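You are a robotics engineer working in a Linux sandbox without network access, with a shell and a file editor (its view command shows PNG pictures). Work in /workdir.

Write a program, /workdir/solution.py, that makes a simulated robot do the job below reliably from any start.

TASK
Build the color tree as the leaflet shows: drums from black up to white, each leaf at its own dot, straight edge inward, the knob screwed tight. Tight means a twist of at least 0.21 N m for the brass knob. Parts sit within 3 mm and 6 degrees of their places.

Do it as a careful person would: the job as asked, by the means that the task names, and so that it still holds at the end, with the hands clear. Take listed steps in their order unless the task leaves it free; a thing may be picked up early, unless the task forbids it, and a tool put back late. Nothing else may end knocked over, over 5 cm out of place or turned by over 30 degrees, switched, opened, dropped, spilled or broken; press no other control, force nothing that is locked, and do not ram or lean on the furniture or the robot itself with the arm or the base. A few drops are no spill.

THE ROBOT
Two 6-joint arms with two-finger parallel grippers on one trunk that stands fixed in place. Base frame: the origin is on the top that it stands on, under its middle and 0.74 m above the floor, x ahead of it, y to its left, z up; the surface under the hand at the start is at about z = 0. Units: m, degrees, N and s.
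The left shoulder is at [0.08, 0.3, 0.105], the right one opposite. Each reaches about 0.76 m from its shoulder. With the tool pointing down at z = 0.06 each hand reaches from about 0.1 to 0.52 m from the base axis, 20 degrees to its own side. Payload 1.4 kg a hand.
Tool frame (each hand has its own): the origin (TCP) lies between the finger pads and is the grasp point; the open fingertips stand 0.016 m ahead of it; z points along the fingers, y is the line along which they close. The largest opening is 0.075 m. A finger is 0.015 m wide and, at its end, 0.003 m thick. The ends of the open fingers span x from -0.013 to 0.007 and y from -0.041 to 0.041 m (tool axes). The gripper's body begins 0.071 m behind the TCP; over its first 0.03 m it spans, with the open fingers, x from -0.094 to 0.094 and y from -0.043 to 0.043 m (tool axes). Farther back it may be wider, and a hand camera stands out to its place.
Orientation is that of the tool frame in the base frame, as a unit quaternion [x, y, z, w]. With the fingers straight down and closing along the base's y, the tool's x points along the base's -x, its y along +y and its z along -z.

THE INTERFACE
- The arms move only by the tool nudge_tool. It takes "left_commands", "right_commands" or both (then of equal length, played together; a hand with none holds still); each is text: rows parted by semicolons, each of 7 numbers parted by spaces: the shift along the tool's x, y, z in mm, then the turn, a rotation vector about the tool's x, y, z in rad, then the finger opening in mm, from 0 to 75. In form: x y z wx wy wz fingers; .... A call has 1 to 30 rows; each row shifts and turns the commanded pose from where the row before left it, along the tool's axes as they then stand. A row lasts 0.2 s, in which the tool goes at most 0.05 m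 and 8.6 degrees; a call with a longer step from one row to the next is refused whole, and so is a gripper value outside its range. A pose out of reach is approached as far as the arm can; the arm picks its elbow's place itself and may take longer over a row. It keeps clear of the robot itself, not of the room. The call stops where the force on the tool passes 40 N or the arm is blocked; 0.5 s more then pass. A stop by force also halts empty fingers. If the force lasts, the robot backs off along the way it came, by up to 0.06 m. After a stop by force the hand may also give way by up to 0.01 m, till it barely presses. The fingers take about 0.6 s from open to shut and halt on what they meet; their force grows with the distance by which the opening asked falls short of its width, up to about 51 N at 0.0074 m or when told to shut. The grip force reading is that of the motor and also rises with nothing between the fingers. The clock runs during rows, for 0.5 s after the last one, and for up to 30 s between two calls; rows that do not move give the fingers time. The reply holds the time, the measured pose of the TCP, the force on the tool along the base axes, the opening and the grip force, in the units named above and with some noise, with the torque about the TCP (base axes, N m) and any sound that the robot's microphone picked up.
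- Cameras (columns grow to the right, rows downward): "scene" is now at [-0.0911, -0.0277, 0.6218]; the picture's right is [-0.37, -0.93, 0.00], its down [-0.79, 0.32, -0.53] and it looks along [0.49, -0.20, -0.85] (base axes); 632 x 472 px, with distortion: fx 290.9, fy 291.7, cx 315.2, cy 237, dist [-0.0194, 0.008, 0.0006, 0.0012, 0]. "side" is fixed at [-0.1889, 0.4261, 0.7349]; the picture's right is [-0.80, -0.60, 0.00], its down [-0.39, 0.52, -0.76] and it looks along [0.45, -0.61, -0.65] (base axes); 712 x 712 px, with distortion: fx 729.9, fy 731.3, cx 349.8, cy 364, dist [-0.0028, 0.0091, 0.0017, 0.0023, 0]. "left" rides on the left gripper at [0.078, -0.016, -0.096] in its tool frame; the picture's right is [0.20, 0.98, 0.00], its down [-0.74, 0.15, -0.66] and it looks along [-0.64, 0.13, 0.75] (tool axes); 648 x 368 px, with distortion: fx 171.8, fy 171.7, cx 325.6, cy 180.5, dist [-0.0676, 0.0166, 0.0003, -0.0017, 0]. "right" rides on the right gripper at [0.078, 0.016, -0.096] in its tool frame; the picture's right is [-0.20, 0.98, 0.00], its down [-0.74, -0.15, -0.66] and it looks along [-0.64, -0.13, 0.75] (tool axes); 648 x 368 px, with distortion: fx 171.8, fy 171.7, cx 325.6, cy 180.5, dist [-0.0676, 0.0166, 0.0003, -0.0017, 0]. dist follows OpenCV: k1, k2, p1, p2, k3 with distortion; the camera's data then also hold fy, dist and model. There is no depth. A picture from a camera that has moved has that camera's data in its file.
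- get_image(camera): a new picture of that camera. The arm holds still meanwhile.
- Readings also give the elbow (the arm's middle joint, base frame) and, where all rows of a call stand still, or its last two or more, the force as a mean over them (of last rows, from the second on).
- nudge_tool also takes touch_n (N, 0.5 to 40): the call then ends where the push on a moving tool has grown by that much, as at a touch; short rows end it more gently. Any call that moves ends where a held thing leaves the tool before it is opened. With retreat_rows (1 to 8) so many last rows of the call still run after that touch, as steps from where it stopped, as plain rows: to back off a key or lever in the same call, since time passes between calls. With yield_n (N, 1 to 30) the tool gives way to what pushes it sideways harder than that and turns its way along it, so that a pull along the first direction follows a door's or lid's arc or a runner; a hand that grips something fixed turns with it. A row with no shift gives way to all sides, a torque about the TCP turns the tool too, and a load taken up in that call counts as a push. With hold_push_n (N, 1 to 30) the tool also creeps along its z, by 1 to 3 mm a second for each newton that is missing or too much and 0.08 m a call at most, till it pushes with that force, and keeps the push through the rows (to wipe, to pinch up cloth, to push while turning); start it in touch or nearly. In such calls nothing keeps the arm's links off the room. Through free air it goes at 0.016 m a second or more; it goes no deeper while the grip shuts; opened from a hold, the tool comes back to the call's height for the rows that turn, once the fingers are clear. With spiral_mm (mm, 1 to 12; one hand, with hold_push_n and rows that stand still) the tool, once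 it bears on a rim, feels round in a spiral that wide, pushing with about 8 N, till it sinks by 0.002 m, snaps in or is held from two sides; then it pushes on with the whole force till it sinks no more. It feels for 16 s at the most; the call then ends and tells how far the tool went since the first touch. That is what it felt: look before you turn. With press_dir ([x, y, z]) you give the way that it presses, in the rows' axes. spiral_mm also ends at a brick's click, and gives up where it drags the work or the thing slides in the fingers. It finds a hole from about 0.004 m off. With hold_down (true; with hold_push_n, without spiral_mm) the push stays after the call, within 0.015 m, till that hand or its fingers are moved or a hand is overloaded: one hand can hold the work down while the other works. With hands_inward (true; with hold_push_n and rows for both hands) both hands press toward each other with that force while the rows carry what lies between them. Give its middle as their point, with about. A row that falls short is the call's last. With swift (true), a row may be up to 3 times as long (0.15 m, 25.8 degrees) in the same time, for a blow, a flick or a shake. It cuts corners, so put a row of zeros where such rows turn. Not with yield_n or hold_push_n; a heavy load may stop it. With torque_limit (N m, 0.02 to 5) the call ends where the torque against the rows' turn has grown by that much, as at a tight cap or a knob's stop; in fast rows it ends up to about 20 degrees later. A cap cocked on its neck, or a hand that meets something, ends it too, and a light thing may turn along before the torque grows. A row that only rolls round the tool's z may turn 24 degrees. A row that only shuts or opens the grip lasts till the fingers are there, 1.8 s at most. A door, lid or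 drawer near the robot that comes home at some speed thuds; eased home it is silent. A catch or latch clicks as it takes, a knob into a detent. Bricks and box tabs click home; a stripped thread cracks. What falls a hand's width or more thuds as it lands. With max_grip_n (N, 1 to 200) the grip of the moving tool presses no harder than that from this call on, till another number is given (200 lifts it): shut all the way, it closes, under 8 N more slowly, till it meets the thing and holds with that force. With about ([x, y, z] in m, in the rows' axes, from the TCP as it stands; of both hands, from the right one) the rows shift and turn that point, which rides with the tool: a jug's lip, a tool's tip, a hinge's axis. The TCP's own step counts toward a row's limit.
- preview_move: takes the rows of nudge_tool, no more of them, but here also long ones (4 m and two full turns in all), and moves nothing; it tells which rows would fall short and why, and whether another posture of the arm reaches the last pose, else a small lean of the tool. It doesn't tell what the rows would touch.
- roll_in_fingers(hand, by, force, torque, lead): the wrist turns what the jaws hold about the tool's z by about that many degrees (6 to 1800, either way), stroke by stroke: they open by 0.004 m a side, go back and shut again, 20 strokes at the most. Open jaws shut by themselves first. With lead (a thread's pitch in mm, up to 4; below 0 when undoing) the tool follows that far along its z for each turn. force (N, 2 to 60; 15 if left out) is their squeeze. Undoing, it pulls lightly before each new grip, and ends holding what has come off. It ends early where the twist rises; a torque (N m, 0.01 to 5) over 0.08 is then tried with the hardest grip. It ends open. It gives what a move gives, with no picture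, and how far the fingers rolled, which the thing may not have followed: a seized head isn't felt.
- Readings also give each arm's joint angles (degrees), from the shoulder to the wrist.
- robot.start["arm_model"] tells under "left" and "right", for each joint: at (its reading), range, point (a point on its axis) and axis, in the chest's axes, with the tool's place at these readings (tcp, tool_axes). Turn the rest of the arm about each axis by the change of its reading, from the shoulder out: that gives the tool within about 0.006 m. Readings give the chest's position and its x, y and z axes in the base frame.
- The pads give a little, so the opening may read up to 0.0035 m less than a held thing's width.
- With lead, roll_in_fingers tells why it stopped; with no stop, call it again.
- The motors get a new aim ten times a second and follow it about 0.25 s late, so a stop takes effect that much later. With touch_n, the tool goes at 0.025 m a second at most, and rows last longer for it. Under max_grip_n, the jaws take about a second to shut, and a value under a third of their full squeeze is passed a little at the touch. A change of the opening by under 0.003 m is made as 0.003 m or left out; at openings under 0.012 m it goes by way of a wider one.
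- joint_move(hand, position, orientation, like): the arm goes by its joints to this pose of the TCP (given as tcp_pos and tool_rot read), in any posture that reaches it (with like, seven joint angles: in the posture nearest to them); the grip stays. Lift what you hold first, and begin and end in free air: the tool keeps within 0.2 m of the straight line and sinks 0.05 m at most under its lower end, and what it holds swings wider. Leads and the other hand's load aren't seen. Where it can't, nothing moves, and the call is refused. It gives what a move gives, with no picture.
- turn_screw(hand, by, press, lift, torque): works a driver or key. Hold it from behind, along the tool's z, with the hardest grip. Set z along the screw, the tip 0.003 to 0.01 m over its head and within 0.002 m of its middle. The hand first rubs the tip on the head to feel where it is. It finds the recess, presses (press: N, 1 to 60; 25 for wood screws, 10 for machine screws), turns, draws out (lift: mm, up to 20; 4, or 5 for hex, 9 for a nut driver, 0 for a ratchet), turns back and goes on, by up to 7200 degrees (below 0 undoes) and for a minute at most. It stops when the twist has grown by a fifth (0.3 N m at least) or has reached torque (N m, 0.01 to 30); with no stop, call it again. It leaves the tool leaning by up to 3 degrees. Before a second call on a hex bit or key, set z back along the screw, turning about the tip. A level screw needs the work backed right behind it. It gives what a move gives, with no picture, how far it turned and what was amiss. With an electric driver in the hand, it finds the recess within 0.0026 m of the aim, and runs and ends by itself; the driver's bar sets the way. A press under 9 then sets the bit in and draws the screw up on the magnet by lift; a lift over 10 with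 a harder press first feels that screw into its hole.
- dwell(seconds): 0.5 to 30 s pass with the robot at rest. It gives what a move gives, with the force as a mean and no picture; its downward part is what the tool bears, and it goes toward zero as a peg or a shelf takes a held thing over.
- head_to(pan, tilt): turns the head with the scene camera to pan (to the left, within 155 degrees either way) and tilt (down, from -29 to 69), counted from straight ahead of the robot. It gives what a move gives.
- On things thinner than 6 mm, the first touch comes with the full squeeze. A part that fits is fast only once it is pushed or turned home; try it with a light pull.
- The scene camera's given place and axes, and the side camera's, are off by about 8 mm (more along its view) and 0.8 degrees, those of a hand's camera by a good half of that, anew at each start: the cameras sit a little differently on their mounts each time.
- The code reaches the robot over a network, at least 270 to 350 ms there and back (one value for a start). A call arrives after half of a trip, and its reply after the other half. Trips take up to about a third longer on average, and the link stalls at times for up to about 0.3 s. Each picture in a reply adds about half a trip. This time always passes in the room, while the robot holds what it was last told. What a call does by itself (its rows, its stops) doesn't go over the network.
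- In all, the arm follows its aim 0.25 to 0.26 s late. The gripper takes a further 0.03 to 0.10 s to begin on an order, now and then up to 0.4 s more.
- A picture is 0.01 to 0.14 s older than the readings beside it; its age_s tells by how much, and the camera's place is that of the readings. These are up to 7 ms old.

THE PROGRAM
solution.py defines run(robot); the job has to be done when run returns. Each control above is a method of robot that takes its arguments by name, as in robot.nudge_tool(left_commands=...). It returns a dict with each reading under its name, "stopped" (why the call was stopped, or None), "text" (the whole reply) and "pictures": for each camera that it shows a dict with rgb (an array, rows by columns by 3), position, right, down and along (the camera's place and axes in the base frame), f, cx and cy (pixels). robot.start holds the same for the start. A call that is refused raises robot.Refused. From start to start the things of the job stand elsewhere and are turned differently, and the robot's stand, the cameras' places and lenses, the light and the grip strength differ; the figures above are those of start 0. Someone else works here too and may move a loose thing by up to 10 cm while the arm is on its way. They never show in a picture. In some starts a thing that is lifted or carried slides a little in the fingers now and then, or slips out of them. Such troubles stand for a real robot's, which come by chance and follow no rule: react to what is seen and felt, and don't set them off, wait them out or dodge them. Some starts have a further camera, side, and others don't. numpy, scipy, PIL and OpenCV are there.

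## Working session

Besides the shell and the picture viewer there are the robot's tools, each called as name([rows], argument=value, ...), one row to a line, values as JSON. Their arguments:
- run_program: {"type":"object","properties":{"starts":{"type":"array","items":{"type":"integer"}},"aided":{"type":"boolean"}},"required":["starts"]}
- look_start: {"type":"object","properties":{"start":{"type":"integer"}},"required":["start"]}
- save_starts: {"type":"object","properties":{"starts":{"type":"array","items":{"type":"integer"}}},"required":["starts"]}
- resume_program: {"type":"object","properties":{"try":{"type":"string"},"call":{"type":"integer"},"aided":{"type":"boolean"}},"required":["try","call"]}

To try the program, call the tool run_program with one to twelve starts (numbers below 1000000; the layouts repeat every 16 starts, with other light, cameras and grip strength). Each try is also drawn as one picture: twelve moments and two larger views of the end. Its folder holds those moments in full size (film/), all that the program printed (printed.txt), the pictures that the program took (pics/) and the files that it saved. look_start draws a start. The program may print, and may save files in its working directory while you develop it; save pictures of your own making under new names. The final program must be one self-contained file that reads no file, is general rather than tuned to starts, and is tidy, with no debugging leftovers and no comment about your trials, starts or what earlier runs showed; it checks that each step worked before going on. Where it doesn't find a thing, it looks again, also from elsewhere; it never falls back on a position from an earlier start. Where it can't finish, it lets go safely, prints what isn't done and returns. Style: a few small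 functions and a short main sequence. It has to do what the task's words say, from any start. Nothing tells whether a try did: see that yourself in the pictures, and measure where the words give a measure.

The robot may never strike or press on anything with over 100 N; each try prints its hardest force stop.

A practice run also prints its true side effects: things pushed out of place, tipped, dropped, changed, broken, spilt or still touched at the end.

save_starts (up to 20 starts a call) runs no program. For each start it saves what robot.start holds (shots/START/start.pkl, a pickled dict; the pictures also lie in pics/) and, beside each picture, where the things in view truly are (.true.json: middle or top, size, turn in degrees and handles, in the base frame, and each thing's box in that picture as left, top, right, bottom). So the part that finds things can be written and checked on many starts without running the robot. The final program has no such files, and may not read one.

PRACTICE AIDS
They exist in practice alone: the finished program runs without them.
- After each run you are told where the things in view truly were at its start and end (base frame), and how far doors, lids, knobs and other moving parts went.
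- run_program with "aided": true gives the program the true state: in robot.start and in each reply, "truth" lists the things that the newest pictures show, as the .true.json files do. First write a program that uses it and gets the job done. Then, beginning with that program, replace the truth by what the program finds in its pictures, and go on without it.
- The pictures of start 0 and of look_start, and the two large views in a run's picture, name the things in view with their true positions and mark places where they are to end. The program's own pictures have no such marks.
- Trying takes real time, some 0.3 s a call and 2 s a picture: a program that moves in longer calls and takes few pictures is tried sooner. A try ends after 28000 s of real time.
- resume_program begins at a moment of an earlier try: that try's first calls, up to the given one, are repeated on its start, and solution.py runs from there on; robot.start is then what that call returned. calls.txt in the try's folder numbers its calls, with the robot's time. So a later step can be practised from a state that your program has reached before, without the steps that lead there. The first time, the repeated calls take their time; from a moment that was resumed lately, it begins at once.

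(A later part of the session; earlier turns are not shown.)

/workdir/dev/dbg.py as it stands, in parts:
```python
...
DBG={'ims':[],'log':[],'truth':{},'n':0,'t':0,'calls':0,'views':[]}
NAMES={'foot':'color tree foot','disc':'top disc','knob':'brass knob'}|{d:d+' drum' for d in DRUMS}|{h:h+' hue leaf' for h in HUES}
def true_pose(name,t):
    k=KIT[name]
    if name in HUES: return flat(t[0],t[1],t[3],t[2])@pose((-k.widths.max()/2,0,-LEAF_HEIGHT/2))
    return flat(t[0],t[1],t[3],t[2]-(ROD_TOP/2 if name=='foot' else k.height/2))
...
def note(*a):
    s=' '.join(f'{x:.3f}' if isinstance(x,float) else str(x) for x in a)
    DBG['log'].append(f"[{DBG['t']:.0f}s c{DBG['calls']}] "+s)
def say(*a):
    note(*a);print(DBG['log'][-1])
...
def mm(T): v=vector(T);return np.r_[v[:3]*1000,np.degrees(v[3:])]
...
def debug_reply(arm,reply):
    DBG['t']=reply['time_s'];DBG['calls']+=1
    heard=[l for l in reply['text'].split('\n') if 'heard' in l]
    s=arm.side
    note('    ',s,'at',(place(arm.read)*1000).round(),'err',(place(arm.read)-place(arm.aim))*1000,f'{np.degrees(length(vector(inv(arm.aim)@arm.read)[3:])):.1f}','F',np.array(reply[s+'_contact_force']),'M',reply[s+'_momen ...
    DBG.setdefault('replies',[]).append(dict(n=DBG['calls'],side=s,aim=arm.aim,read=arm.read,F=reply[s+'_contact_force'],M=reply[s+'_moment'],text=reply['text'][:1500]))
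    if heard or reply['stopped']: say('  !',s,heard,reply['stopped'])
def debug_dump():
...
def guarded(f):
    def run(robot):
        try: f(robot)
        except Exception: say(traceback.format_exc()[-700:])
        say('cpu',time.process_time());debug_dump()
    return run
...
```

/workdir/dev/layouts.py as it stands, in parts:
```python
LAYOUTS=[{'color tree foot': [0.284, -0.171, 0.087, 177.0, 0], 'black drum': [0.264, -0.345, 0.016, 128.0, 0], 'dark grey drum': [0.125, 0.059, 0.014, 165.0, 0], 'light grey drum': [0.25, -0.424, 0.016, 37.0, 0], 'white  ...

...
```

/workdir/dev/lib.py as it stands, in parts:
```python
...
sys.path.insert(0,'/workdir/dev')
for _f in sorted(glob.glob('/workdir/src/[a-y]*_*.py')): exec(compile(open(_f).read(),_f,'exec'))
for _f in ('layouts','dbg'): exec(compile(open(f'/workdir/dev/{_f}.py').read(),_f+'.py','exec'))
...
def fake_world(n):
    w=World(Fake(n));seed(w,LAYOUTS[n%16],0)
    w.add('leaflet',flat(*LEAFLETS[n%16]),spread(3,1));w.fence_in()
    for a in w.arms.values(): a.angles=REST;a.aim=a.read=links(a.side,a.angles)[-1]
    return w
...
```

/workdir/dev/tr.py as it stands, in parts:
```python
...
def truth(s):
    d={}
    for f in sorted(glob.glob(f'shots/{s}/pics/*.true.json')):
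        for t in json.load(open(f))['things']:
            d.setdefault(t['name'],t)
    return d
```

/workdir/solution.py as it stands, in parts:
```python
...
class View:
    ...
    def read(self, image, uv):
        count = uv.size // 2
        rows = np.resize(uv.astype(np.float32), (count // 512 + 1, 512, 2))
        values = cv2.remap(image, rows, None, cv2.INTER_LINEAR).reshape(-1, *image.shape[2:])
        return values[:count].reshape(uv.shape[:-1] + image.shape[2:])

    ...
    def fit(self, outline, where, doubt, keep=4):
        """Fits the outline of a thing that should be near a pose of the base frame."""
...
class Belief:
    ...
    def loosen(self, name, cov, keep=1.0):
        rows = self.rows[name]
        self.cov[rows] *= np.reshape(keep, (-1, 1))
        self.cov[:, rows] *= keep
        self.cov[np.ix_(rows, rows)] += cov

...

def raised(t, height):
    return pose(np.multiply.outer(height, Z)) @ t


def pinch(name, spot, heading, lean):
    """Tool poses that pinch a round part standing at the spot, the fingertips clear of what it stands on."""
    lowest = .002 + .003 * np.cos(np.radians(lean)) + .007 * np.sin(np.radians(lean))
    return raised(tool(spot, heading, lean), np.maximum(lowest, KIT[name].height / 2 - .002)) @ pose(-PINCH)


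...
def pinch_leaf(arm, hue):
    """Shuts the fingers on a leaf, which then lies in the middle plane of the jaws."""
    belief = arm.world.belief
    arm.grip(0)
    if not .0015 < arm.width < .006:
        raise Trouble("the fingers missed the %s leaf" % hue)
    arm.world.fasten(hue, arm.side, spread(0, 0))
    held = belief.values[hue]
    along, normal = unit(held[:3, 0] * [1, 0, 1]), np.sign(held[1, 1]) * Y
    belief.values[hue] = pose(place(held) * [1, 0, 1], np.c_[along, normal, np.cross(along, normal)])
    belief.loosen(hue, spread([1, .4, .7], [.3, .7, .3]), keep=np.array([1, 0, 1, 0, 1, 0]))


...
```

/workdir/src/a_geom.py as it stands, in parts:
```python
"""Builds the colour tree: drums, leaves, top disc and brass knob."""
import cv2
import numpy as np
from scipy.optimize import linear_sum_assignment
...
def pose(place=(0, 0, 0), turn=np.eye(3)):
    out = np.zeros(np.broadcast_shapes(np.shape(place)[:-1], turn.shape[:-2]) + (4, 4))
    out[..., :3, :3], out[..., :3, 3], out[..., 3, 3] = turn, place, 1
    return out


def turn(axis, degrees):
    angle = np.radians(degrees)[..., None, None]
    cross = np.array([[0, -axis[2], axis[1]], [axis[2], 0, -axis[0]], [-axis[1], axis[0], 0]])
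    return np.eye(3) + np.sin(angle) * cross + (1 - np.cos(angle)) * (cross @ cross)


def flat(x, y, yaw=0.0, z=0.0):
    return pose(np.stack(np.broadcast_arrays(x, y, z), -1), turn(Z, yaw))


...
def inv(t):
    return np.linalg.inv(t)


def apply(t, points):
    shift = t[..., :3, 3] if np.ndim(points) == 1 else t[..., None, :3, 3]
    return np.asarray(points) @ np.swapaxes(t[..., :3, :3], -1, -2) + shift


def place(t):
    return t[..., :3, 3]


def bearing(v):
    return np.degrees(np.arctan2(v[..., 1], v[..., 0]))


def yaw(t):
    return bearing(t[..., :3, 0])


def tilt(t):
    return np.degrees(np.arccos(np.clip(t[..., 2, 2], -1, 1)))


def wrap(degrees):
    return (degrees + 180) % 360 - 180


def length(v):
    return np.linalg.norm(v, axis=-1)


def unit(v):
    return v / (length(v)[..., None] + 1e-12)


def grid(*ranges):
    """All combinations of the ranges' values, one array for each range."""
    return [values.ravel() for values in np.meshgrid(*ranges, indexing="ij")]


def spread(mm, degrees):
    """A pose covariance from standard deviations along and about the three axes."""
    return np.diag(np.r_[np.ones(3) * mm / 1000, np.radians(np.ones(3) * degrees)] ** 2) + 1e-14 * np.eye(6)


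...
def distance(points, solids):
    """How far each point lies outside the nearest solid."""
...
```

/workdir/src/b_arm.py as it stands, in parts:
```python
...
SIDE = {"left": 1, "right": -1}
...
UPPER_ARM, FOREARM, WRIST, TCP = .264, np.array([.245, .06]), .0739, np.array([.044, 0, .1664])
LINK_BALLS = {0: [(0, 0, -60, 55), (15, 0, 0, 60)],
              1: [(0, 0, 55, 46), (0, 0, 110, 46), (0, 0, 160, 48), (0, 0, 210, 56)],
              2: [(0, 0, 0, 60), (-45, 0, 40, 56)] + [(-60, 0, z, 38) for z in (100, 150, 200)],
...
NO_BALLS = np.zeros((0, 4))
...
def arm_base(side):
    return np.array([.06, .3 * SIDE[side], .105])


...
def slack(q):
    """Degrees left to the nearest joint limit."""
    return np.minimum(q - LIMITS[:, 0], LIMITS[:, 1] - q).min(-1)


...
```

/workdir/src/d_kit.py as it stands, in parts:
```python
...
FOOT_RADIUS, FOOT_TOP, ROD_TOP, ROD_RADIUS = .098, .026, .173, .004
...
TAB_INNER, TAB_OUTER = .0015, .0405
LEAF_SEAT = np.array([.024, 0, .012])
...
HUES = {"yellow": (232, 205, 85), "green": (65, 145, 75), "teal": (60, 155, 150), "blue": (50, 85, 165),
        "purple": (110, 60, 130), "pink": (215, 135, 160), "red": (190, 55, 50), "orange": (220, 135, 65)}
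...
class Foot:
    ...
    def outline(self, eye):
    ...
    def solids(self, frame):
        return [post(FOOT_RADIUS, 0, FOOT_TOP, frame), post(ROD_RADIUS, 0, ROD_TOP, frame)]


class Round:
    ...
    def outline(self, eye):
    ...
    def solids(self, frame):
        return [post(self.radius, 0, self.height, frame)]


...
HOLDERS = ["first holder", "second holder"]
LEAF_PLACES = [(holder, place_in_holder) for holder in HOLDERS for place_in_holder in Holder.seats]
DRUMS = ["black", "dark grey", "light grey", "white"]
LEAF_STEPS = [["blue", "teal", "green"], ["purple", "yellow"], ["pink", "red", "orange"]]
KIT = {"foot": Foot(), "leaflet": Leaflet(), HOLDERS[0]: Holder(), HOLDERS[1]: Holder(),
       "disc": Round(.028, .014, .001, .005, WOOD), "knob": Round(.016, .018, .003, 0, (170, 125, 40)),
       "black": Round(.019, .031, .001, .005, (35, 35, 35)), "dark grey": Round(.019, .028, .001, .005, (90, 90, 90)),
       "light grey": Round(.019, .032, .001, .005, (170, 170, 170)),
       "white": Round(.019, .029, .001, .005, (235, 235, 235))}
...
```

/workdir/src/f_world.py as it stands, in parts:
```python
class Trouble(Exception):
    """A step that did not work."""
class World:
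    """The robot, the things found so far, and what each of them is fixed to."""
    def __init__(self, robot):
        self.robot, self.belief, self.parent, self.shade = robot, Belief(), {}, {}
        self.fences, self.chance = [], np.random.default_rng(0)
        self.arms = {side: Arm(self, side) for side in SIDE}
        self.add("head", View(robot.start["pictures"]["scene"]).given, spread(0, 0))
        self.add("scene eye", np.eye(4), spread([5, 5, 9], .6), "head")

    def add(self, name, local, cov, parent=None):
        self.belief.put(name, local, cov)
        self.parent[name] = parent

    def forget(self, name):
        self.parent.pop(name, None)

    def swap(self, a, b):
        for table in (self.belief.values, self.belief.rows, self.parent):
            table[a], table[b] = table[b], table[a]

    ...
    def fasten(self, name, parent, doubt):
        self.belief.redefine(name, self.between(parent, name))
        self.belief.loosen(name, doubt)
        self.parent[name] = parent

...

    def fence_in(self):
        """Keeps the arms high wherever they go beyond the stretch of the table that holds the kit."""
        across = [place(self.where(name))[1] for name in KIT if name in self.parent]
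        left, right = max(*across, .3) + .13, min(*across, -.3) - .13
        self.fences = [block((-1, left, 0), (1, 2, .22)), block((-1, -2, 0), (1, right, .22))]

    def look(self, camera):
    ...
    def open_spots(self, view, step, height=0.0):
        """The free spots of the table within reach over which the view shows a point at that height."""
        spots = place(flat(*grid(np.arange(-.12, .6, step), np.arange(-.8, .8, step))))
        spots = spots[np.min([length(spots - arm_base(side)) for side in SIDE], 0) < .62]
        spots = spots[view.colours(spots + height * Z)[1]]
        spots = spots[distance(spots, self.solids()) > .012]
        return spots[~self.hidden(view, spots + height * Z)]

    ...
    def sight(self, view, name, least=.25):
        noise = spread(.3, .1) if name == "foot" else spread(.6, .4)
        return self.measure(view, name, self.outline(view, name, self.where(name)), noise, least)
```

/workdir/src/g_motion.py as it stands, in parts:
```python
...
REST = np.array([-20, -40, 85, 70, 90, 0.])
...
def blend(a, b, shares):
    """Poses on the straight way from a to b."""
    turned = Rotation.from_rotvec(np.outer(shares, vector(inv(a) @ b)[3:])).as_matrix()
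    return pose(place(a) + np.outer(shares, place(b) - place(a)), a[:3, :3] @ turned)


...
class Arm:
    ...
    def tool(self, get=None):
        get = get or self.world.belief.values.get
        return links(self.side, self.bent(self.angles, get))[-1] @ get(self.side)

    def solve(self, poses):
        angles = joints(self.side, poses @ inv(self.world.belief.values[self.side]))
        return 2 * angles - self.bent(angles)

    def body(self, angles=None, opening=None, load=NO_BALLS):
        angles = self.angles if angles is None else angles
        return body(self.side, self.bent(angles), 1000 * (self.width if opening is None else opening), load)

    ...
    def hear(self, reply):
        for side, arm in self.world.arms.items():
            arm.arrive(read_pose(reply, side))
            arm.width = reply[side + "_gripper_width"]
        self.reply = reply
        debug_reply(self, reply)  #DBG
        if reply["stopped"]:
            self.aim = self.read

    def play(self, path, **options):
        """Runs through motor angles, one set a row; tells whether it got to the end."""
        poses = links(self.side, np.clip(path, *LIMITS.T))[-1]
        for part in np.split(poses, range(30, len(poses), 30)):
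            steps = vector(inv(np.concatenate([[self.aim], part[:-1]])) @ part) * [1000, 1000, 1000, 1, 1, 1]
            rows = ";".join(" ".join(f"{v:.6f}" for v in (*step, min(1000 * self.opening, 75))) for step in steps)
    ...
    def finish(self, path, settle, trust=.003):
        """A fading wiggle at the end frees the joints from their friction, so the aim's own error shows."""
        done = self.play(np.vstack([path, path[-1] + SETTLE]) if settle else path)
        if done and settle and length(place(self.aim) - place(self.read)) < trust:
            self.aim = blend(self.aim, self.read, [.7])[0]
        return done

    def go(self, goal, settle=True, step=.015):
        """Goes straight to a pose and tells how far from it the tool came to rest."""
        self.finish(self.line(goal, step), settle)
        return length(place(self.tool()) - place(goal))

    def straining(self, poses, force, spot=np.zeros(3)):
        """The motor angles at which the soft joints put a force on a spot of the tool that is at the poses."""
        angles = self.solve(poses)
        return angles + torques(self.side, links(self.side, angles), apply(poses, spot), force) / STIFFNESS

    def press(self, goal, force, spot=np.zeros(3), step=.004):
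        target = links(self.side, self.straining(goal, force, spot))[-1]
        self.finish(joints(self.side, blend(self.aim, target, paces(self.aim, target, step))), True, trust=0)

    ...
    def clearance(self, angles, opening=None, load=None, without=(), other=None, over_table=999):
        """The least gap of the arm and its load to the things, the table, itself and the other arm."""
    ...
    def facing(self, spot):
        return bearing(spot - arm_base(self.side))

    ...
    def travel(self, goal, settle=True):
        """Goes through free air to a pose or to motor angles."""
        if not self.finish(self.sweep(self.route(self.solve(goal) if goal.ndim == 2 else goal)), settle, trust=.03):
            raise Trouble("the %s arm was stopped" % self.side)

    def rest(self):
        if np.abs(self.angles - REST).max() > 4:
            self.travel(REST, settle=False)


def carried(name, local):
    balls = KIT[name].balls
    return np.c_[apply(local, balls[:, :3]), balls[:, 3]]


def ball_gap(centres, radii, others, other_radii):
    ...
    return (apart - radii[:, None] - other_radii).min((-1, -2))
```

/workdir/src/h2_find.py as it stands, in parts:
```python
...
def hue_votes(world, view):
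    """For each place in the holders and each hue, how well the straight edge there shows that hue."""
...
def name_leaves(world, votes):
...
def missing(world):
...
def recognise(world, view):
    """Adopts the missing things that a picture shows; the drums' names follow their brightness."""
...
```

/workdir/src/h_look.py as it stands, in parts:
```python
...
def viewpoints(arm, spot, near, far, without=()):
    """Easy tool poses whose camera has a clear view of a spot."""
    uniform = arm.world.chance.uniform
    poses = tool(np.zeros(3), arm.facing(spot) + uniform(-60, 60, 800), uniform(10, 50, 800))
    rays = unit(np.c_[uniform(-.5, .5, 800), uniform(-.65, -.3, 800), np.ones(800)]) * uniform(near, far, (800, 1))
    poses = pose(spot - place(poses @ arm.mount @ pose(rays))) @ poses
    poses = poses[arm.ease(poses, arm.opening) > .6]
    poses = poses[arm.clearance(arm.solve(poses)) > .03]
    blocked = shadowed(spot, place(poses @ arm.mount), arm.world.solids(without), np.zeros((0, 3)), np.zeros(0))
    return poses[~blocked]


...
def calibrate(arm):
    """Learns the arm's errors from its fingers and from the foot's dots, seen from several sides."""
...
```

```bash
cd /workdir && python3 - <<'E'
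s=open('src/b_arm.py').read()
s=s.replace("{0: [(0, 0, -60, 55), (15, 0, 0, 60)],","{0: [(0, 0, -60, 56), (5, 0, 0, 56)],").replace("(0, 0, 55, 46), (0, 0, 110, 46)","(0, 0, 55, 38), (0, 0, 110, 38)")
open('src/b_arm.py','w').write(s)

s=open('src/g_motion.py').read()
s=s.replace('''        if reply["stopped"]:
            self.aim = self.read
''','''        if reply["stopped"]:
            self.aim = self.read
        for arm in self.world.arms.values():
            if arm.load and arm.width < .0015:
                lost = arm.load
                self.world.forget(lost)
                raise Trouble("the %s slipped out of the fingers" % title(lost))
''')
open('src/g_motion.py','w').write(s)

s=open('src/d_kit.py').read()
s+='''def title(name):
    return name + (" drum" if name in DRUMS else " leaf" if name in HUES else "")


'''
open('src/d_kit.py','w').write(s)

s=open('src/f_world.py').read()
s=s.replace('''    def fence_in(self''','''    def on(self, parent):
        return [name for name in KIT if self.parent.get(name) == parent]

    def fence_in(self''')
s=s.replace('''        spots = place(flat(*grid(np.arange(-.12, .6, step), np.arange(-.8, .8, step))))
        spots = spots[np.min([length(spots - arm_base(side)) for side in SIDE], 0) < .62]
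        spots = spots[view.colours''','''        spots = place(flat(*grid(np.arange(-.12, .6, step), np.arange(-.8, .8, step))))
        spots = spots[np.min([length(spots - arm_base(side)) for side in SIDE], 0) < .62]
        spots = spots[view.colours''')
open('src/f_world.py','w').write(s)

s=open('src/h_look.py').read()
s=s.replace("poses = poses[arm.ease(poses, arm.opening) > .6]","poses = poses[(arm.ease(poses, arm.opening) > .6) & (place(poses)[:, 2] > .08)]")
s+='''def scene_views(world):
    """Pictures of the whole table, with the arms and the head turned another way for each."""
    for swing, pan in ((0, 0), (45, -20), (-45, 20)):
        for arm in world.arms.values():
            arm.rest(swing)
        world.robot.head_to(pan=pan, tilt=62)
        yield world.look("scene")


def hand_views(world):
    """Closer pictures of the table around each arm's base."""
    for heading in (0, -70, 70, 130):
        for arm in world.arms.values():
            spot = arm_base(arm.side) * [1, 1, 0] + turn(Z, -heading * SIDE[arm.side]) @ X * .15
            arm.other.rest()
            poses = viewpoints(arm, spot, .2, .35)
            if len(poses):
                arm.travel(poses[unit(place(poses @ arm.mount) - spot)[:, 2].argmax()])
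                yield world.look(arm.side)


def search(world, names, views):
    """Looks through the views until the named things are found."""
    for view in views:
        recognise(world, view)
        if not set(names) & set(missing(world)):
            return world.fence_in()
    raise Trouble("cannot find the " + ", ".join(title(name) for name in missing(world)))


def sort_drums(world):
    """Gives the drums their names by their brightness."""
    for a, b in itertools.combinations(DRUMS, 2):
        if world.shade[a] > world.shade[b]:
            world.swap(a, b)
            world.shade[a], world.shade[b] = world.shade[b], world.shade[a]


def read_hues(world):
    """Names the leaves anew, from the scene camera and from a close look at each holder."""
    votes = hue_votes(world, next(scene_views(world)))
    for holder in HOLDERS:
        spot = apply(world.where(holder), (-.025, 0, .07))
        arm = min(world.arms.values(), key=lambda arm: length(spot - arm_base(arm.side)))
        arm.other.rest()
        poses = viewpoints(arm, spot, .15, .25, world.on(holder))
        if len(poses):
            arm.travel(poses[(unit(spot - place(poses @ arm.mount)) @ world.where(holder)[:3, 0]).argmax()])
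            view = world.look(arm.side)
            world.sight(view, holder, least=.15)
            votes += 2 * hue_votes(world, view)
    note("votes", (votes * 100).round())  #DBG
    name_leaves(world, votes)


def survey(world):
    for arm in world.arms.values():
        arm.go(tool(place(arm.tool()) + .12 * Z, arm.facing(place(arm.tool())), 35), settle=False, step=.03)
    search(world, ["foot", "leaflet", *HOLDERS], scene_views(world))
    for arm in world.arms.values():
        arm.other.rest()
        calibrate(arm)
    world.home = place(world.where("foot"))
    read_hues(world)
    if missing(world):
        search(world, KIT, itertools.chain(scene_views(world), hand_views(world)))
    sort_drums(world)


'''
open('src/h_look.py','w').write(s)
s=open('src/g_motion.py').read()
s=s.replace('''    def rest(self):
        if np.abs(self.angles - REST).max() > 4:
            self.travel(REST, settle=False)''','''    def rest(self, swing=0):
        angles = REST + [swing, 0, 0, 0, 0, 0]
        if np.abs(self.angles - angles).max() > 4:
            self.travel(angles, settle=False)''')
open('src/g_motion.py','w').write(s)
s=open('src/a_geom.py').read()
s=s.replace('import cv2\n','import itertools\n\nimport cv2\n')
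s=s.replace('''def spread(''','''def raised(t, height):
    return pose(np.multiply.outer(height, Z)) @ t


def backed(t, way):
    return t @ pose(-way * Z)


def spread(''')
open('src/a_geom.py','w').write(s)
E
git mv src/h2_find.py src/g2_find.py 2>/dev/null || mv src/h2_find.py src/g9_find.py; mv src/g9_find.py src/h1_find.py; mv src/h_look.py src/h2_look.py; ls src
cat > src/i_rounds.py <<'E'
# ---------------------------------------------------------------- the drums, the disc and the knob

PINCH = np.array([0, 0, .013])
STACK = DRUMS + ["disc", "knob"]
THREAD_PITCH, TIGHT = .00125, .4


def seat_height(name):
    return FOOT_TOP + sum(KIT[below].height for below in STACK[:STACK.index(name)])


def pinch(name, spot, heading, lean):
    """Tool poses that pinch a round part standing at the spot, the fingertips clear of what it stands on."""
    lowest = .002 + .003 * np.cos(np.radians(lean)) + .007 * np.abs(np.sin(np.radians(lean)))
    return raised(tool(spot, heading, lean), np.maximum(lowest, KIT[name].height / 2 - .002)) @ pose(-PINCH)


def jaws_for(name):
    return min(2 * KIT[name].radius + .02, .075)


def easiest_pinches(arm, name, spot, leans):
    """For each lean, the easiest heading to pinch a part at the spot, on the table or the rod, and its ease."""
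    lean, offset = grid(leans, np.arange(-100, 101, 10))
    poses, without = pinch(name, spot, arm.facing(spot) + offset, lean), [name]
    ends = poses, backed(poses, .06)
    if spot[2] > FOOT_TOP:
        ends, without = (raised(poses, .02), raised(poses, -.025)), ["foot", *STACK]
    ease = np.min([arm.ease(end, jaws_for(name), without, NO_BALLS) for end in ends], 0)
    ease = np.where(ease > 0, ease * (1 - np.abs(offset) / 400), ease).reshape(len(leans), -1)
    return arm.facing(spot) + offset[ease.argmax(1)], ease.max(1)


def plan_carry(world, name, spot):
    """A score, and the arm, lean and heading with which to take a part at the spot and set it on the rod."""
    leans, liking, plans = np.arange(5, 46, 5), {"black": 40, "dark grey": 40, "knob": 30}.get(name, 20), []
    for arm in world.arms.values():
        headings, ease = easiest_pinches(arm, name, spot, leans)
        ease = np.minimum(ease, easiest_pinches(arm, name, apply(world.where("foot"), Z * ROD_TOP), leans)[1])
        score = np.where(ease > .15, ease + 1 - np.abs(leans - liking) / 60, -1)
        plans += zip(score, [arm] * len(leans), leans, headings)
    return max(plans, key=lambda plan: plan[0])


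def doubt_drum(world, view, name):
    """How much better than its own the outline of the next lighter drum fits, which differs in height."""
    where = world.where(name)
    doubt = 2 * (world.belief.doubt(world.between(view.camera + " eye", name)) + spread(1.5, .4))
    own, other = (view.fit(KIT[drum].outline(apply(inv(where), place(view.pose))), where, doubt).match
                  for drum in DRUMS[DRUMS.index(name):][:2])
    note("twin", name, own, other)  #DBG
    return other - own


def expect(world, view, name, least=.2):
    """Sights a thing that has to be there, and forgets its place if it is not."""
    if not world.sight(view, name, least).good:
        world.forget(name)
        raise Trouble("the %s is not where it was" % title(name))


def take_round(arm, name, heading, lean):
    world, doubt = arm.world, 0
    grip = lambda: pinch(name, place(world.where(name)), heading, lean)
    arm.other.rest()
    arm.opening = jaws_for(name)
    arm.travel(backed(grip(), .06))
    for way in (.025, 0):
        view = world.look(arm.side)
        if name in DRUMS[:-1]:
            doubt += doubt_drum(world, view, name)
        world.belief.loosen(name, spread([2, 2, 0], 0))
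        expect(world, view, name)
        arm.go(backed(grip(), way))
    if name in DRUMS[:-1]:
        lighter = DRUMS[DRUMS.index(name) + 1]
        if doubt > .06 + .5 * abs(world.shade[lighter] - world.shade[name]):
            world.swap(name, lighter)
            raise Trouble("two drums were mixed up")
    expect(world, world.look(arm.side), name, .12)
    arm.reach(grip())
    arm.grip(0)
    note("grip", name, arm.width, mm(inv(grip()) @ arm.tool()))  #DBG
    if abs(arm.width - 2 * KIT[name].radius + .0015) > .003:
        world.forget(name)
        raise Trouble("the fingers missed the " + title(name))
    world.fasten(name, arm.side, spread([1.5, 1.5, .5], 1))
    world.sight(world.look(arm.side), name)
    arm.go(raised(backed(arm.tool(), .035), .02), settle=False)


def set_down(arm, suits=lambda spot: True):
    """Stands the round part in the hand on the nearest free spot of the table that suits."""
    world, name = arm.world, arm.load
    lean = np.degrees(np.arctan2(*world.belief.values[name][[0, 2], 2] * -1))
    spots = place(flat(*grid(np.arange(.14, .36, .03), np.arange(-.33, .34, .03))))
    spots = spots[distance(spots, world.solids([name])) > KIT[name].radius + .03]
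    for spot in spots[np.argsort(length(spots - place(arm.tool())))]:
        (heading,), (ease,) = easiest_pinches(arm, name, spot, [lean])
        if ease > .3 and suits(spot):
            arm.travel(backed(holding(arm, spot, heading), .04))
            arm.go(holding(arm, spot + .001 * Z, heading))
            arm.grip(jaws_for(name))
            world.add(name, pose(spot), spread([3, 3, .2], [.1, .1, 0]))
            arm.go(backed(arm.tool(), .06), settle=False)
            return expect(world, world.look(arm.side), name)
    raise Trouble("no room to set down the " + title(name))


def fetch_round(world, name):
    """Takes a part so that it can go on the rod; from an awkward place it is first moved to an easier one."""
    if plan_carry(world, name, place(world.where(name)))[0] < 0:
        leans, plans = np.arange(-30, 46, 5), []
        for arm in world.arms.values():
            headings, ease = easiest_pinches(arm, name, place(world.where(name)), leans)
            plans += zip(ease - np.abs(leans) / 400, [arm] * len(leans), leans, headings)
        score, arm, lean, heading = max(plans, key=lambda plan: plan[0])
        say("aside", name, score, arm.side, lean, heading)  #DBG
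        if score < -.2:
            raise Trouble("no arm reaches the " + title(name))
        take_round(arm, name, heading, lean)
        set_down(arm, lambda spot: plan_carry(world, name, spot)[0] > 1.3)
    score, arm, lean, heading = plan_carry(world, name, place(world.where(name)))
    note("carry", name, score, arm.side, lean, heading)  #DBG
    take_round(arm, name, heading, lean)


def holding(arm, spot, heading):
    """The tool poses that hold the round part in the hand upright with its underside at a spot."""
    back = inv(arm.world.belief.values[arm.load])
    return pose(spot, turn(Z, heading - bearing(np.cross(back[:3, 1], Z)))) @ back


def on_axis(arm, height, heading):
    return holding(arm, apply(arm.world.where("foot"), Z * height), heading)


def height_on_rod(world, name):
    return place(world.between("foot", name)())[2]


def easy_headings(arm, poses_for):
    """The longest unbroken run of headings at which the arm works at the rod's tip with ease."""
    headings = arm.facing(place(arm.world.where("foot"))) + np.arange(-90, 91, 5)
    ease = np.min([arm.ease(raised(poses_for(headings), up), .045, ["foot", *STACK], NO_BALLS) for up in (0, .025)], 0)
    runs = [run[1:] for run in np.split(np.r_[0, headings], 1 + np.flatnonzero(ease < .3))]
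    return max(runs, key=len)


def onto_rod(arm, heading):
    """Brings the hole of the part in the hand onto the tip of the rod."""
    world, name = arm.world, arm.load
    arm.travel(on_axis(arm, ROD_TOP + .025, heading))
    for attempt in range(4):
        world.belief.loosen(name, spread(2, 2))
        for height in (.006, .004):
            view = world.look(arm.side)
            world.sight(view, "foot")
            world.sight(view, name)
            arm.go(on_axis(arm, ROD_TOP + height, heading))
        shift = pose(np.r_[world.chance.normal(size=2), 0] * .0007 * attempt)
        arm.press(shift @ on_axis(arm, ROD_TOP - .007, heading), -Z, PINCH, .003)
        note("onto", name, mm(world.between("foot", name)()))  #DBG
        if height_on_rod(world, name) < ROD_TOP - .003:
            return
        say("missed rod", name, mm(world.between("foot", name)()))  #DBG
        arm.go(on_axis(arm, ROD_TOP + .012, heading))
    raise Trouble("the %s does not go onto the rod" % title(name))


def holder_of(world, name):
    return world.arms.get(world.parent[name])


def stack(world, name):
    """Threads a drum or the disc onto the rod."""
    if not holder_of(world, name):
        fetch_round(world, name)
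    arm, seat = holder_of(world, name), seat_height(name)
    headings = easy_headings(arm, lambda headings: on_axis(arm, ROD_TOP, headings))
    heading = headings.mean() if len(headings) else arm.facing(place(world.where("foot")))
    onto_rod(arm, heading)
    lowest = ROD_TOP - .065 / np.cos(np.radians(180 - tilt(arm.tool()))) - KIT[name].height / 2
    arm.go(on_axis(arm, max(lowest, seat + .002), heading), settle=False, step=.008)
    note("low", name, mm(world.between("foot", name)()))  #DBG
    world.add(name, pose(Z * seat), spread([.5, .5, 1], .5), "foot")
    arm.grip(2 * KIT[name].radius + .012)
    arm.go(raised(arm.tool(), ROD_TOP + .04 - place(arm.tool())[2]), settle=False)
    world.sight(world.look(arm.side), name)


def screw_on(world, name):
    """Sets the knob on the rod and turns it, grip after grip, till it holds against the twist twice running."""
    if not holder_of(world, name):
        fetch_round(world, name)
    arm = holder_of(world, name)
    headings = easy_headings(arm, lambda headings: on_axis(arm, ROD_TOP - .01, headings))
    if len(headings) < 5:
        raise Trouble("no room to turn the knob")
    swing = min(np.ptp(headings), 90)
    headings = headings.mean() + swing * np.linspace(.5, -.5, int(swing / 5) + 1)
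    onto_rod(arm, headings[0])
    held, height, stops = world.belief.values[name], height_on_rod(world, name), 0
    for stroke in range(int(9 * 360 / swing)):
        before = yaw(world.where("foot"))
        path = arm.straining(on_axis(arm, height, headings), -1.5 * Z, PINCH)
        done = arm.play(np.vstack([path, path[-1:]]), torque_limit=TIGHT)
        reached = bearing(np.cross(arm.tool()[:3, 1], Z))
        height = max(height - THREAD_PITCH * wrap(headings[0] - reached) / 360, seat_height(name))
        arm.press(on_axis(arm, height, reached), 0 * Z)
        back = arm.solve(on_axis(arm, height, np.linspace(reached, headings[0], 15)))
        world.add(name, pose(Z * height), spread([.5, .5, 1], .5), "foot")
        arm.grip(.045)
        arm.finish(back, True)
        world.belief.loosen("foot", spread([.5, .5, 0], [0, 0, 5]))
        view = world.look(arm.side)
        world.sight(view, "foot")
        dragged = wrap(before - yaw(world.where("foot")))
        stops = stops + 1 if not done and wrap(headings[0] - reached) < 40 or dragged > 3 else int(not done)
        note("stroke", stroke, done, headings[0] - reached, dragged, height * 1000, view.truth.get("brass knob"))  #DBG
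        if stops >= 2:
            say("tight", stroke, done, headings[0] - reached, dragged, height * 1000)  #DBG
            return arm.go(raised(arm.tool(), .03), settle=False)
        arm.grip(0)
        if arm.width < .027:
            world.forget(name)
            raise Trouble("the knob came off the rod")
        world.add(name, held, spread(1, 1), arm.side)
    raise Trouble("the knob does not get tight")


E
cat > src/j_leaves.py <<'E'
# ---------------------------------------------------------------- the leaves

LEAF_OPENING = .028
LOW_GRIP = tool((.011, 0, .036), 0, 120)


def top_grip(lean):
    return tool((.016, 0, .118), 0, lean)


def outer_grip(hue):
    """The grip on a leaf's stepped side, with no corner so deep in the jaws that it blocks them."""
    grip = tool((.052, 0, .073), 180, 52)
    return backed(grip, max(0, -apply(inv(grip), KIT[hue].corners)[:, 2].min() - .046))


def pinch_leaf(arm, hue):
    """Shuts the fingers on a leaf, which then lies in the middle plane of the jaws."""
    belief = arm.world.belief
    arm.grip(0)
    if not .0015 < arm.width < .006:
        raise Trouble("the fingers missed the %s leaf" % hue)
    arm.world.fasten(hue, arm.side, spread(0, 0))
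    held = belief.values[hue]
    along, normal = unit(held[:3, 0] * [1, 0, 1]), np.sign(held[1, 1]) * Y
    belief.values[hue] = pose(place(held) * [1, 0, 1], np.c_[along, normal, np.cross(along, normal)])
    belief.loosen(hue, spread([1, .4, .7], [.3, .7, .3]), keep=np.array([1, 0, 1, 0, 1, 0]))


def fetching_lean(arm, hue):
    """The lean at which an arm can draw a leaf out of its holder, or None."""
    for lean in (35, 45, 55, 65):
        grip = arm.world.where(hue) @ top_grip(lean)
        if arm.ease(np.array([grip, raised(grip, .035), backed(grip, .06)]), LEAF_OPENING, [hue]).min() > .1:
            return lean


def take_leaf(arm, hue):
    world, lean = arm.world, fetching_lean(arm, hue)
    grip = lambda: world.where(hue) @ top_grip(lean)
    arm.other.rest()
    arm.opening = LEAF_OPENING
    arm.travel(grip() @ pose((.02, 0, -.065)))
    for way in (.035, 0):
        view = world.look(arm.side)
        world.sight(view, world.parent[hue], .15)
        world.sight(view, hue)
        arm.go(backed(grip(), way))
    world.sight(world.look(arm.side), hue)
    note("grip", hue, lean, mm(inv(grip()) @ arm.tool()))  #DBG
    arm.reach(grip())
    pinch_leaf(arm, hue)
    arm.go(raised(arm.tool(), .035), settle=False, step=.008)
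    arm.go(world.where(hue) @ pose((-.05, 0, .02)) @ inv(world.belief.values[hue]), settle=False)


def meeting_place(giver, hue, grip):
    """A pose of the leaf in free air at which the other hand can take it with a grip."""
    world, taker, uniform, count = giver.world, giver.other, giver.world.chance.uniform, 20000
    spots = np.c_[uniform(.12, .38, count), uniform(-.2, .2, count), uniform(.1, .34, count)]
    poses = tool(spots, uniform(-120, 120, count), uniform(10, 105, count)) @ inv(grip)
    held = inv(world.belief.values[hue])
    poses = poses[np.minimum(slack(giver.solve(poses @ held)), slack(taker.solve(poses @ grip))) > 12][:600]
    ease = np.min([giver.ease(poses @ held, 0), taker.ease(poses @ grip, 0, [hue], carried(hue, inv(grip))),
                   giver.ease(backed(poses @ held, .05), LEAF_OPENING, [hue], NO_BALLS),
                   taker.ease(backed(poses @ grip, .085), LEAF_OPENING, [hue], NO_BALLS)], 0)
    between = ball_gap(*giver.body(giver.solve(poses @ held)), *taker.body(taker.solve(poses @ grip), LEAF_OPENING))
    gaps = giver.clearance(giver.solve(poses @ held), other=REST)
    score = ease + 20 * np.minimum(gaps, .04) - 2 * place(poses @ grip)[:, 2] + 2 * place(poses @ grip)[:, 0]
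    fine = (ease > .3) & (between > .002)
    if not fine.any():
        raise Trouble("no place for the hands to meet")
    note("meeting", fine.sum(), ease[fine].max(), between[fine].min())  #DBG
    return poses[fine][score[fine].argmax()]


def resight(arm, hue):
    """Looks how the leaf lies in the hand now, for it may have slid."""
    arm.world.belief.loosen(hue, spread([2.5, 0, 2.5], [0, 2.5, 0]))
    return arm.world.sight(arm.world.look(arm.side), hue).good


def hand_over(giver, hue, local):
    world, taker = giver.world, giver.other
    grip = lambda: world.where(hue) @ local
    taker.rest()
    giver.travel(meeting_place(giver, hue, local) @ inv(world.belief.values[hue]))
    resight(giver, hue)
    taker.opening = LEAF_OPENING
    taker.travel(backed(grip(), .085) @ pose(-.04 * SIDE[taker.side] * Y))
    world.belief.loosen(taker.side, spread(2, .3))
    for way in (.085, .03, 0):
        world.sight(world.look(taker.side), hue)
        taker.go(backed(grip(), way))
    world.sight(world.look(taker.side), hue)
    note("taken", hue, mm(inv(grip()) @ taker.tool()))  #DBG
    taker.reach(grip())
    pinch_leaf(taker, hue)
    giver.grip(LEAF_OPENING)
    giver.go(backed(giver.tool(), .05), settle=False)
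    world.sight(world.look(giver.side), hue)
    giver.rest()


def over_slot(world, hue, out, up, lean=0, angle=0):
    """A leaf's pose off its place in the foot, leaning outward about the outer corner of its tab."""
    corner = pose(TAB_OUTER * X)
    return (world.where("foot") @ flat(0, 0, angle) @ seat(hue) @ pose((out, 0, up))
            @ corner @ pose(turn=turn(Y, lean)) @ inv(corner))


def insert(arm, hue):
    world = arm.world
    tool_at = lambda *where: over_slot(world, hue, *where) @ inv(world.belief.values[hue])

    def report(word):  #DBG
        corner = pose(TAB_OUTER * X)  #DBG
        note(word, hue, mm(inv(corner) @ inv(seat(hue)) @ world.between("foot", hue)() @ corner))  #DBG

    arm.travel(tool_at(.035, .045, 7))
    resight(arm, hue)
    for out, up in ((.01, .028), (-.002, .020), (-.002, .020)):
        view = world.look(arm.side)
        world.sight(view, "foot")
        world.sight(view, hue)
        arm.go(tool_at(out, up, 7))
    report("over")  #DBG
    tab, outward = apply(world.belief.values[hue], .03 * X), over_slot(world, hue, 0, 0)[:3, 0]
    arm.press(tool_at(-.002, .012, 7), -Z, tab)
    report("corner")  #DBG
    arm.press(tool_at(0, .012), outward - 2 * Z, tab)
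    report("upright")  #DBG
    arm.press(tool_at(0, 0), -3 * Z, tab)
    report("down")  #DBG
    if place(world.between("foot", hue)())[2] > LEAF_SEAT[2] + .005:
        world.look(arm.side)  #DBG
        arm.go(tool_at(.01, .035, 7))
        raise Trouble("the %s leaf missed its slot" % hue)
    arm.press(tool_at(0, 0), 0 * Z, tab)
    report("eased")  #DBG
    world.add(hue, seat(hue), spread([1, .5, 1], [2, 1, 1]), "foot")
    arm.grip(.02)
    arm.go(backed(arm.tool(), .06), settle=False)
    view = world.look(arm.side)
    world.sight(view, "foot")
    world.sight(view, hue)
    say("set", hue, mm(inv(seat(hue)) @ world.belief.values[hue]), debug_leaf(view, hue))  #DBG


def plant(world, hue, setter):
    """Brings a leaf into its slot; the arm that sets it has to take it over by its stepped side."""
    if not holder_of(world, hue):
        take_leaf(setter.other if fetching_lean(setter.other, hue) else setter, hue)
    if setter.load and apply(inv(world.belief.values[hue]), -.1 * Z)[0] < 0:
        hand_over(setter, hue, LOW_GRIP)
    if not setter.load:
        hand_over(setter.other, hue, outer_grip(hue))
    insert(setter, hue)


# ---------------------------------------------------------------- turning the foot, so that a slot faces an arm

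def setting_ease(arm, hue, angles):
    """How easily an arm sets a leaf once the foot is turned by each of the angles."""
    world, grip = arm.world, outer_grip(hue)
    seated = over_slot(world, hue, 0, 0, 0, angles) @ grip
    poses = seated, backed(seated, .06), over_slot(world, hue, .035, .045, 7, angles) @ grip
    return np.min([arm.ease(poses, .02, [hue, *world.on("foot")], NO_BALLS) for poses in poses], 0)


def next_leaf(world):
    """The leaf to set next, the arm to set it, and the turn of the foot after which the most leaves can follow."""
    angles, options = np.arange(-180, 180, 4), {}
    groups = [[hue for hue in group if world.parent[hue] != "foot"] for group in LEAF_STEPS]
    for hue in itertools.chain(*groups):
        able = [arm for arm in world.arms.values() if fetching_lean(arm, hue)]
        eases = {arm: setting_ease(arm, hue, angles) for arm in world.arms.values()}
        eases = {arm: np.where(angles, np.minimum(np.roll(ease, 2), np.roll(ease, -2)).clip(None, ease), ease)
                 for arm, ease in eases.items()}
        direct = {arm: ease for arm, ease in eases.items() if arm.other in able and ease.max() > .3}
        options[hue] = direct or {arm: ease for arm, ease in eases.items() if able}
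    groups, score, going = [group for group in groups if group], -np.abs(angles) / 300, True
    best = {hue: np.max([*eases.values(), angles * 0], 0) for hue, eases in options.items()}
    for group in groups:
        score = score + going * sum((best[hue] > .15) * (1 + .3 * best[hue]) for hue in group)
        going = going & np.all([best[hue] > .15 for hue in group], 0)
    index = np.argmax(score + 99 * ((angles == 0) & (score > 1)))
    hue = max(groups[0], key=lambda hue: best[hue][index])
    if best[hue][index] <= .15:
        raise Trouble("no arm can set the %s leaf" % hue)
    return hue, max(options[hue], key=lambda arm: options[hue][arm][index]), angles[index]


def rod_grip(spot, heading, lean):
    return backed(tool(spot + Z * (ROD_TOP - .011), heading, lean), .01)


def plan_stroke(world, angle):
    """The arm, lean and first heading for the longest part of a turn about the rod, and that part."""
    plans = []
    for arm, lean in itertools.product(world.arms.values(), range(20, 46, 5)):
        easy = easy_headings(arm, lambda headings: rod_grip(place(world.where("foot")), headings, lean))
        if len(easy) > 2:
            part = np.clip(angle, -np.ptp(easy), np.ptp(easy))
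            far = length(place(world.where("foot")) - arm_base(arm.side))
            plans.append((abs(part) + .1 * np.ptp(easy) - .2 * lean - 200 * far, arm, lean, easy.mean() - part / 2, part))
    if not plans:
        raise Trouble("no arm can turn the foot")
    return max(plans, key=lambda plan: plan[0])[1:]


def turn_foot(world, angle, lift=.01):
    """Lifts the foot a little by the tip of its rod and turns it by the angle, or by a part of it."""
    arm, lean, heading, angle = plan_stroke(world, angle)
    note("stroke", arm.side, lean, heading, angle, mm(world.where("foot")))  #DBG
    grip = lambda: rod_grip(place(world.where("foot")), heading, lean)
    arm.other.rest()
    arm.opening = .03
    arm.travel(raised(grip(), .03))
    world.sight(world.look(arm.side), "foot")
    arm.go(grip())
    arm.reach(grip())
    arm.grip(0)
    if not .004 < arm.width < .011:
        raise Trouble("the fingers missed the rod")
    for _ in range(4):
        arm.press(raised(grip(), lift), world.weight * Z, .01 * Z)
        lacking = lift - place(arm.tool())[2] + place(grip())[2]
        note("lift", world.weight, (place(arm.tool()) - place(grip())) * 1000)  #DBG
        if abs(lacking) < .003:
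            break
        world.weight = min(world.weight + 300 * lacking, 20)
    shares = np.linspace(0, 1, int(abs(angle) / 4) + 6)
    spots = place(blend(world.where("foot"), pose(world.home), shares)) + lift * Z
    arm.finish(arm.straining(rod_grip(spots, heading + angle * shares, lean), world.weight * Z, .01 * Z), True, trust=0)
    note("swung", (place(arm.tool()) - place(rod_grip(world.home, heading + angle, lean))) * 1000)  #DBG
    arm.press(rod_grip(world.home, heading + angle, lean), 0 * Z)
    spot = apply(arm.tool(), .01 * Z) * [1, 1, 0]
    world.belief.values["foot"] = flat(*spot[:2], yaw(world.where("foot")) + angle)
    world.belief.loosen("foot", spread([4, 4, 0], [0, 0, 6]))
    arm.grip(.03)
    arm.go(raised(arm.tool(), .03), settle=False)
    view = world.look(arm.side)
    world.sight(view, "foot")
    say("turned", angle, world.weight, (place(world.where("foot")) - world.home) * 1000, yaw(world.where("foot")), view.truth.get("color tree foot"))  #DBG


E
cat > src/z_main.py <<'E'
# ---------------------------------------------------------------- the job

def back_off(world):
    """Opens each empty hand and draws it back from whatever it is near."""
    for arm in world.arms.values():
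        if not arm.load:
            arm.grip(max(arm.opening, min(arm.width + .015, .075)))
            if arm.clearance(arm.angles) < .015:
                arm.go(backed(arm.tool(), .05), settle=False)


def persist(world, step, *arguments):
    """Does a step; after trouble it backs off, looks for what is lost, and goes on from what then holds."""
    for tries_left in range(5, -1, -1):
        try:
            if set(KIT) - set(world.parent):
                search(world, KIT, itertools.chain(scene_views(world), hand_views(world)))
            return step(world, *arguments)
        except Trouble as trouble:
            say("TROUBLE", trouble)  #DBG
            back_off(world)
            if not tries_left:
                raise


def plant_leaves(world):
    while set(HUES) - set(world.on("foot")):
        hue, setter, angle = next_leaf(world)
        note("next", hue, setter.side, angle)  #DBG
        if angle:
            persist(world, turn_foot, angle)
        else:
            persist(world, plant, hue, setter)


def run(robot):
    world = World(robot)
    survey(world)
    say("surveyed", debug_survey(world))  #DBG
    for drum in DRUMS:
        persist(world, stack, drum)
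    plant_leaves(world)
    persist(world, stack, "disc")
    persist(world, screw_on, "knob")
    for arm in world.arms.values():
        arm.rest()
    world.look("scene")  #DBG
E
python3 - <<'E'
s=open('/workdir/src/g_motion.py').read()
s=s.replace('''    def straining(self''','''    def reach(self, goal):
        """Makes sure that the tool has got to a pose that it has just gone to."""
        if length(place(self.tool()) - place(goal)) > .0025 and self.go(goal) > .005:
            raise Trouble("the %s hand is held up" % self.side)

    def straining(self''')
open('/workdir/src/g_motion.py','w').write(s)
s=open('/workdir/src/f_world.py').read()
s=s.replace("        self.arms = {","        self.home, self.weight = None, 10\n        self.arms = {")
open('/workdir/src/f_world.py','w').write(s)
s=open('/workdir/dev/dbg.py').read()
s+='''def debug_leaf(view,hue):
    t,f=view.truth.get(NAMES[hue]),view.truth.get(NAMES['foot'])
    if not t or not f: return ''
    F=true_pose('foot',f);F[2,3]=0
    return f"true {mm(inv(F@seat(hue))@true_pose(hue,t))[[0,1,2,5]]} tilt {t[4]}"
def debug_survey(world):
    lay=min(LAYOUTS,key=lambda l:length(np.array(l['color tree foot'][:2])-place(world.where('foot'))[:2]))
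    return np.array([length(place(world.where(n))[:2]-place(true_pose(n,lay[NAMES[n]]))[:2])*1000 for n in NAMES]).round()
'''
s=s.replace('''    if heard or''','''    odd=[l for l in reply['text'].split('\\n') if l and not l.startswith(('left','right','time_s','chest','head pan','stopped','heard'))]
    if odd: say('  ?',str(odd)[:200])
    if reply['stopped'] and 'torque grew' in reply['stopped'] and not heard: return note('  !',reply['stopped'][:30])
    if heard or''')
open('/workdir/dev/dbg.py','w').write(s)
E
cat > dev/full.py <<'E'
run=guarded(run)
E
cat > mk.sh <<'E'
#!/bin/bash
# ./mk.sh dev/xxx.py : debug build with an experiment main (dev/full.py = whole job)
cat src/[a-z]*_*.py dev/layouts.py dev/dbg.py "$@" > solution.py; python3 -m py_compile solution.py
E
sed -i 's#src/\[a-y\]\*_\*.py#src/[a-z]*_*.py#' dev/lib.py
cat > dev/t25.py <<'E'
exec(open('/workdir/dev/lib.py').read())
for n in map(int,sys.argv[1:]):
    t=time.time();w=fake_world(n);out=f'{n} '
    for name in STACK:
        s,a,l,h=plan_carry(w,name,place(w.where(name)))
        if s>0: out+=f' {a.side[0]}{l}'
        else:
            leans=np.arange(-30,46,5);e=np.array([easiest_pinches(a,name,place(w.where(name)),leans)[1] for a in w.arms.values()])
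            out+=f' X{e.max():.2f}@{leans[e.max(0).argmax()]}'
        if name in DRUMS: w.add(name,pose(Z*seat_height(name)),spread(1,1),'foot')
    out+=' | '
    try:
      while set(HUES)-set(w.on('foot')):
        hue,a,ang=next_leaf(w)
        if ang:
            arm,lean,h,part=plan_stroke(w,ang);w.belief.values['foot']=w.where('foot')@flat(0,0,part);out+=f'({arm.side[0]}{part:.0f})'
            continue
        lean=fetching_lean(a.other,hue);g=a.other if lean else a;out+=f' {hue[:2]}{a.side[0].upper()}{lean or "DD"}'
        w.add(hue,inv(top_grip(fetching_lean(g,hue))),spread(1,1),g.side)
        if not lean: meeting_place(g,hue,LOW_GRIP);w.add(hue,inv(LOW_GRIP),spread(1,1),a.other.side)
        meeting_place(a.other,hue,outer_grip(hue))
        w.add(hue,seat(hue),spread(1,1),'foot')
    except Trouble as e: out+=str(e)
    print(out,f'{time.time()-t:.0f}s',flush=True)
E
(python3 dev/t25.py 0 1 2 3 4 5 6 7 > v/o1.txt 2>&1 & python3 dev/t25.py 8 9 10 11 12 13 14 15 > v/o2.txt 2>&1; wait); cat v/o1.txt v/o2.txt
```

```text
a_geom.py
b_arm.py
c_view.py
d_kit.py
e_belief.py
f_world.py
g_motion.py
h1_find.py
h2_look.py
i_rounds.py
j_leaves.py
0  r35 l40 r25 r20 r20 r30 | (r-120) grL35 teL35(r-72) blL35 puL35(r-120)(r-60) yeL35 reL35 orL35(r36) piL35 9s
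1  l40 r40 l30 l25 l25 l30 |  grR35(l-88) blR65 teL35 puR35(l-130)(l-44) yeR35 piL35 reR35(l-36) orL35 9s
2  r40 r40 r25 r25 r25 r30 |  grR35(r-130) teL35 blL35 puR35(r130) yeL35 reL35 orL35(r36) piL35 8s
3  r35 r40 l25 l40 l20 X0.67@-20 | (r80) blL35 teL35(r-130) grR35 yeR35(r40) puL55 piL35(r16) reR35(r-130)(r-20) orL35 10s
4  l40 l40 r25 r25 l30 r30 |  grR35(r-112) blR65 teL35 puR35(r88) yeL65 orL35(r104) piL35 reR35 8s
5  r35 r40 r25 r25 r20 r30 |  blL35(r68) teL35 grL65(r-20) puR35(r130) yeR35 reL45 orL35(r36) piL35 8s
6  l40 l40 l30 r30 l30 X0.03@-25 |  grR35(r-120) blL35 teL35 puR35(r112) yeR35 orL35(r88) piL35 reR35 9s
7  r40 l40 r20 r25 r20 r30 | (r-130) grL45 teL35(r-68) blL35 puL35(r-130)(r-48) yeL35 reL35 orL35(r36) piL35 8s
8  l40 l40 r20 r25 r45 r30 |  teL35(r-16) blL35(r-130) grR35(r-16) yeR35(r-124) puR35(r32) orL35(r92) piL35(r84) reR35 10s
9  l40 l40 l35 r25 r25 r30 | (r128) blL35 teL35(r96) grR35 yeL45(r130) puL55 piL35 reR35(r-32) orL35 9s
10  r40 l40 r25 r35 r25 r30 | (r110) teL35 blL35(r92) grLDD yeL35(r110)(r28) puL45 piL35 reLDD(r-44) orL35 9s
11  l40 l35 l30 r30 r40 r30 |  teL35(r36) grR35(r-80) blL35 puR35(r-130)(r-16) yeR35 piL35 reR35(r-32) orL35 9s
12  r30 r40 r25 r25 r25 r30 |  grL55(r-88) blL35 teL35(r60) yeL35(r110)(r56) puL35 piL35 reL45(r-44) orL35 8s
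13  l30 l40 r25 l25 l25 r30 |  grL55(r-100) teL35(r-44) blL35(r-44) puL35(r130)(r36) yeL35(r44) orL35(r44) reL45(r44) piL35 10s
14  l40 l20 l25 l20 l20 l30 |  blR35 teL35(l104) grR35 yeR35(l-124) puR35 piR35(l-92) reR35 orR35 8s
15  r20 l40 r25 r25 r25 r30 | (r32) blL35 teL35(r88) grL45 yeL35(r-110)(r-68) puL35 piL35(r-110) reL35(r-28) orL35 9s
```

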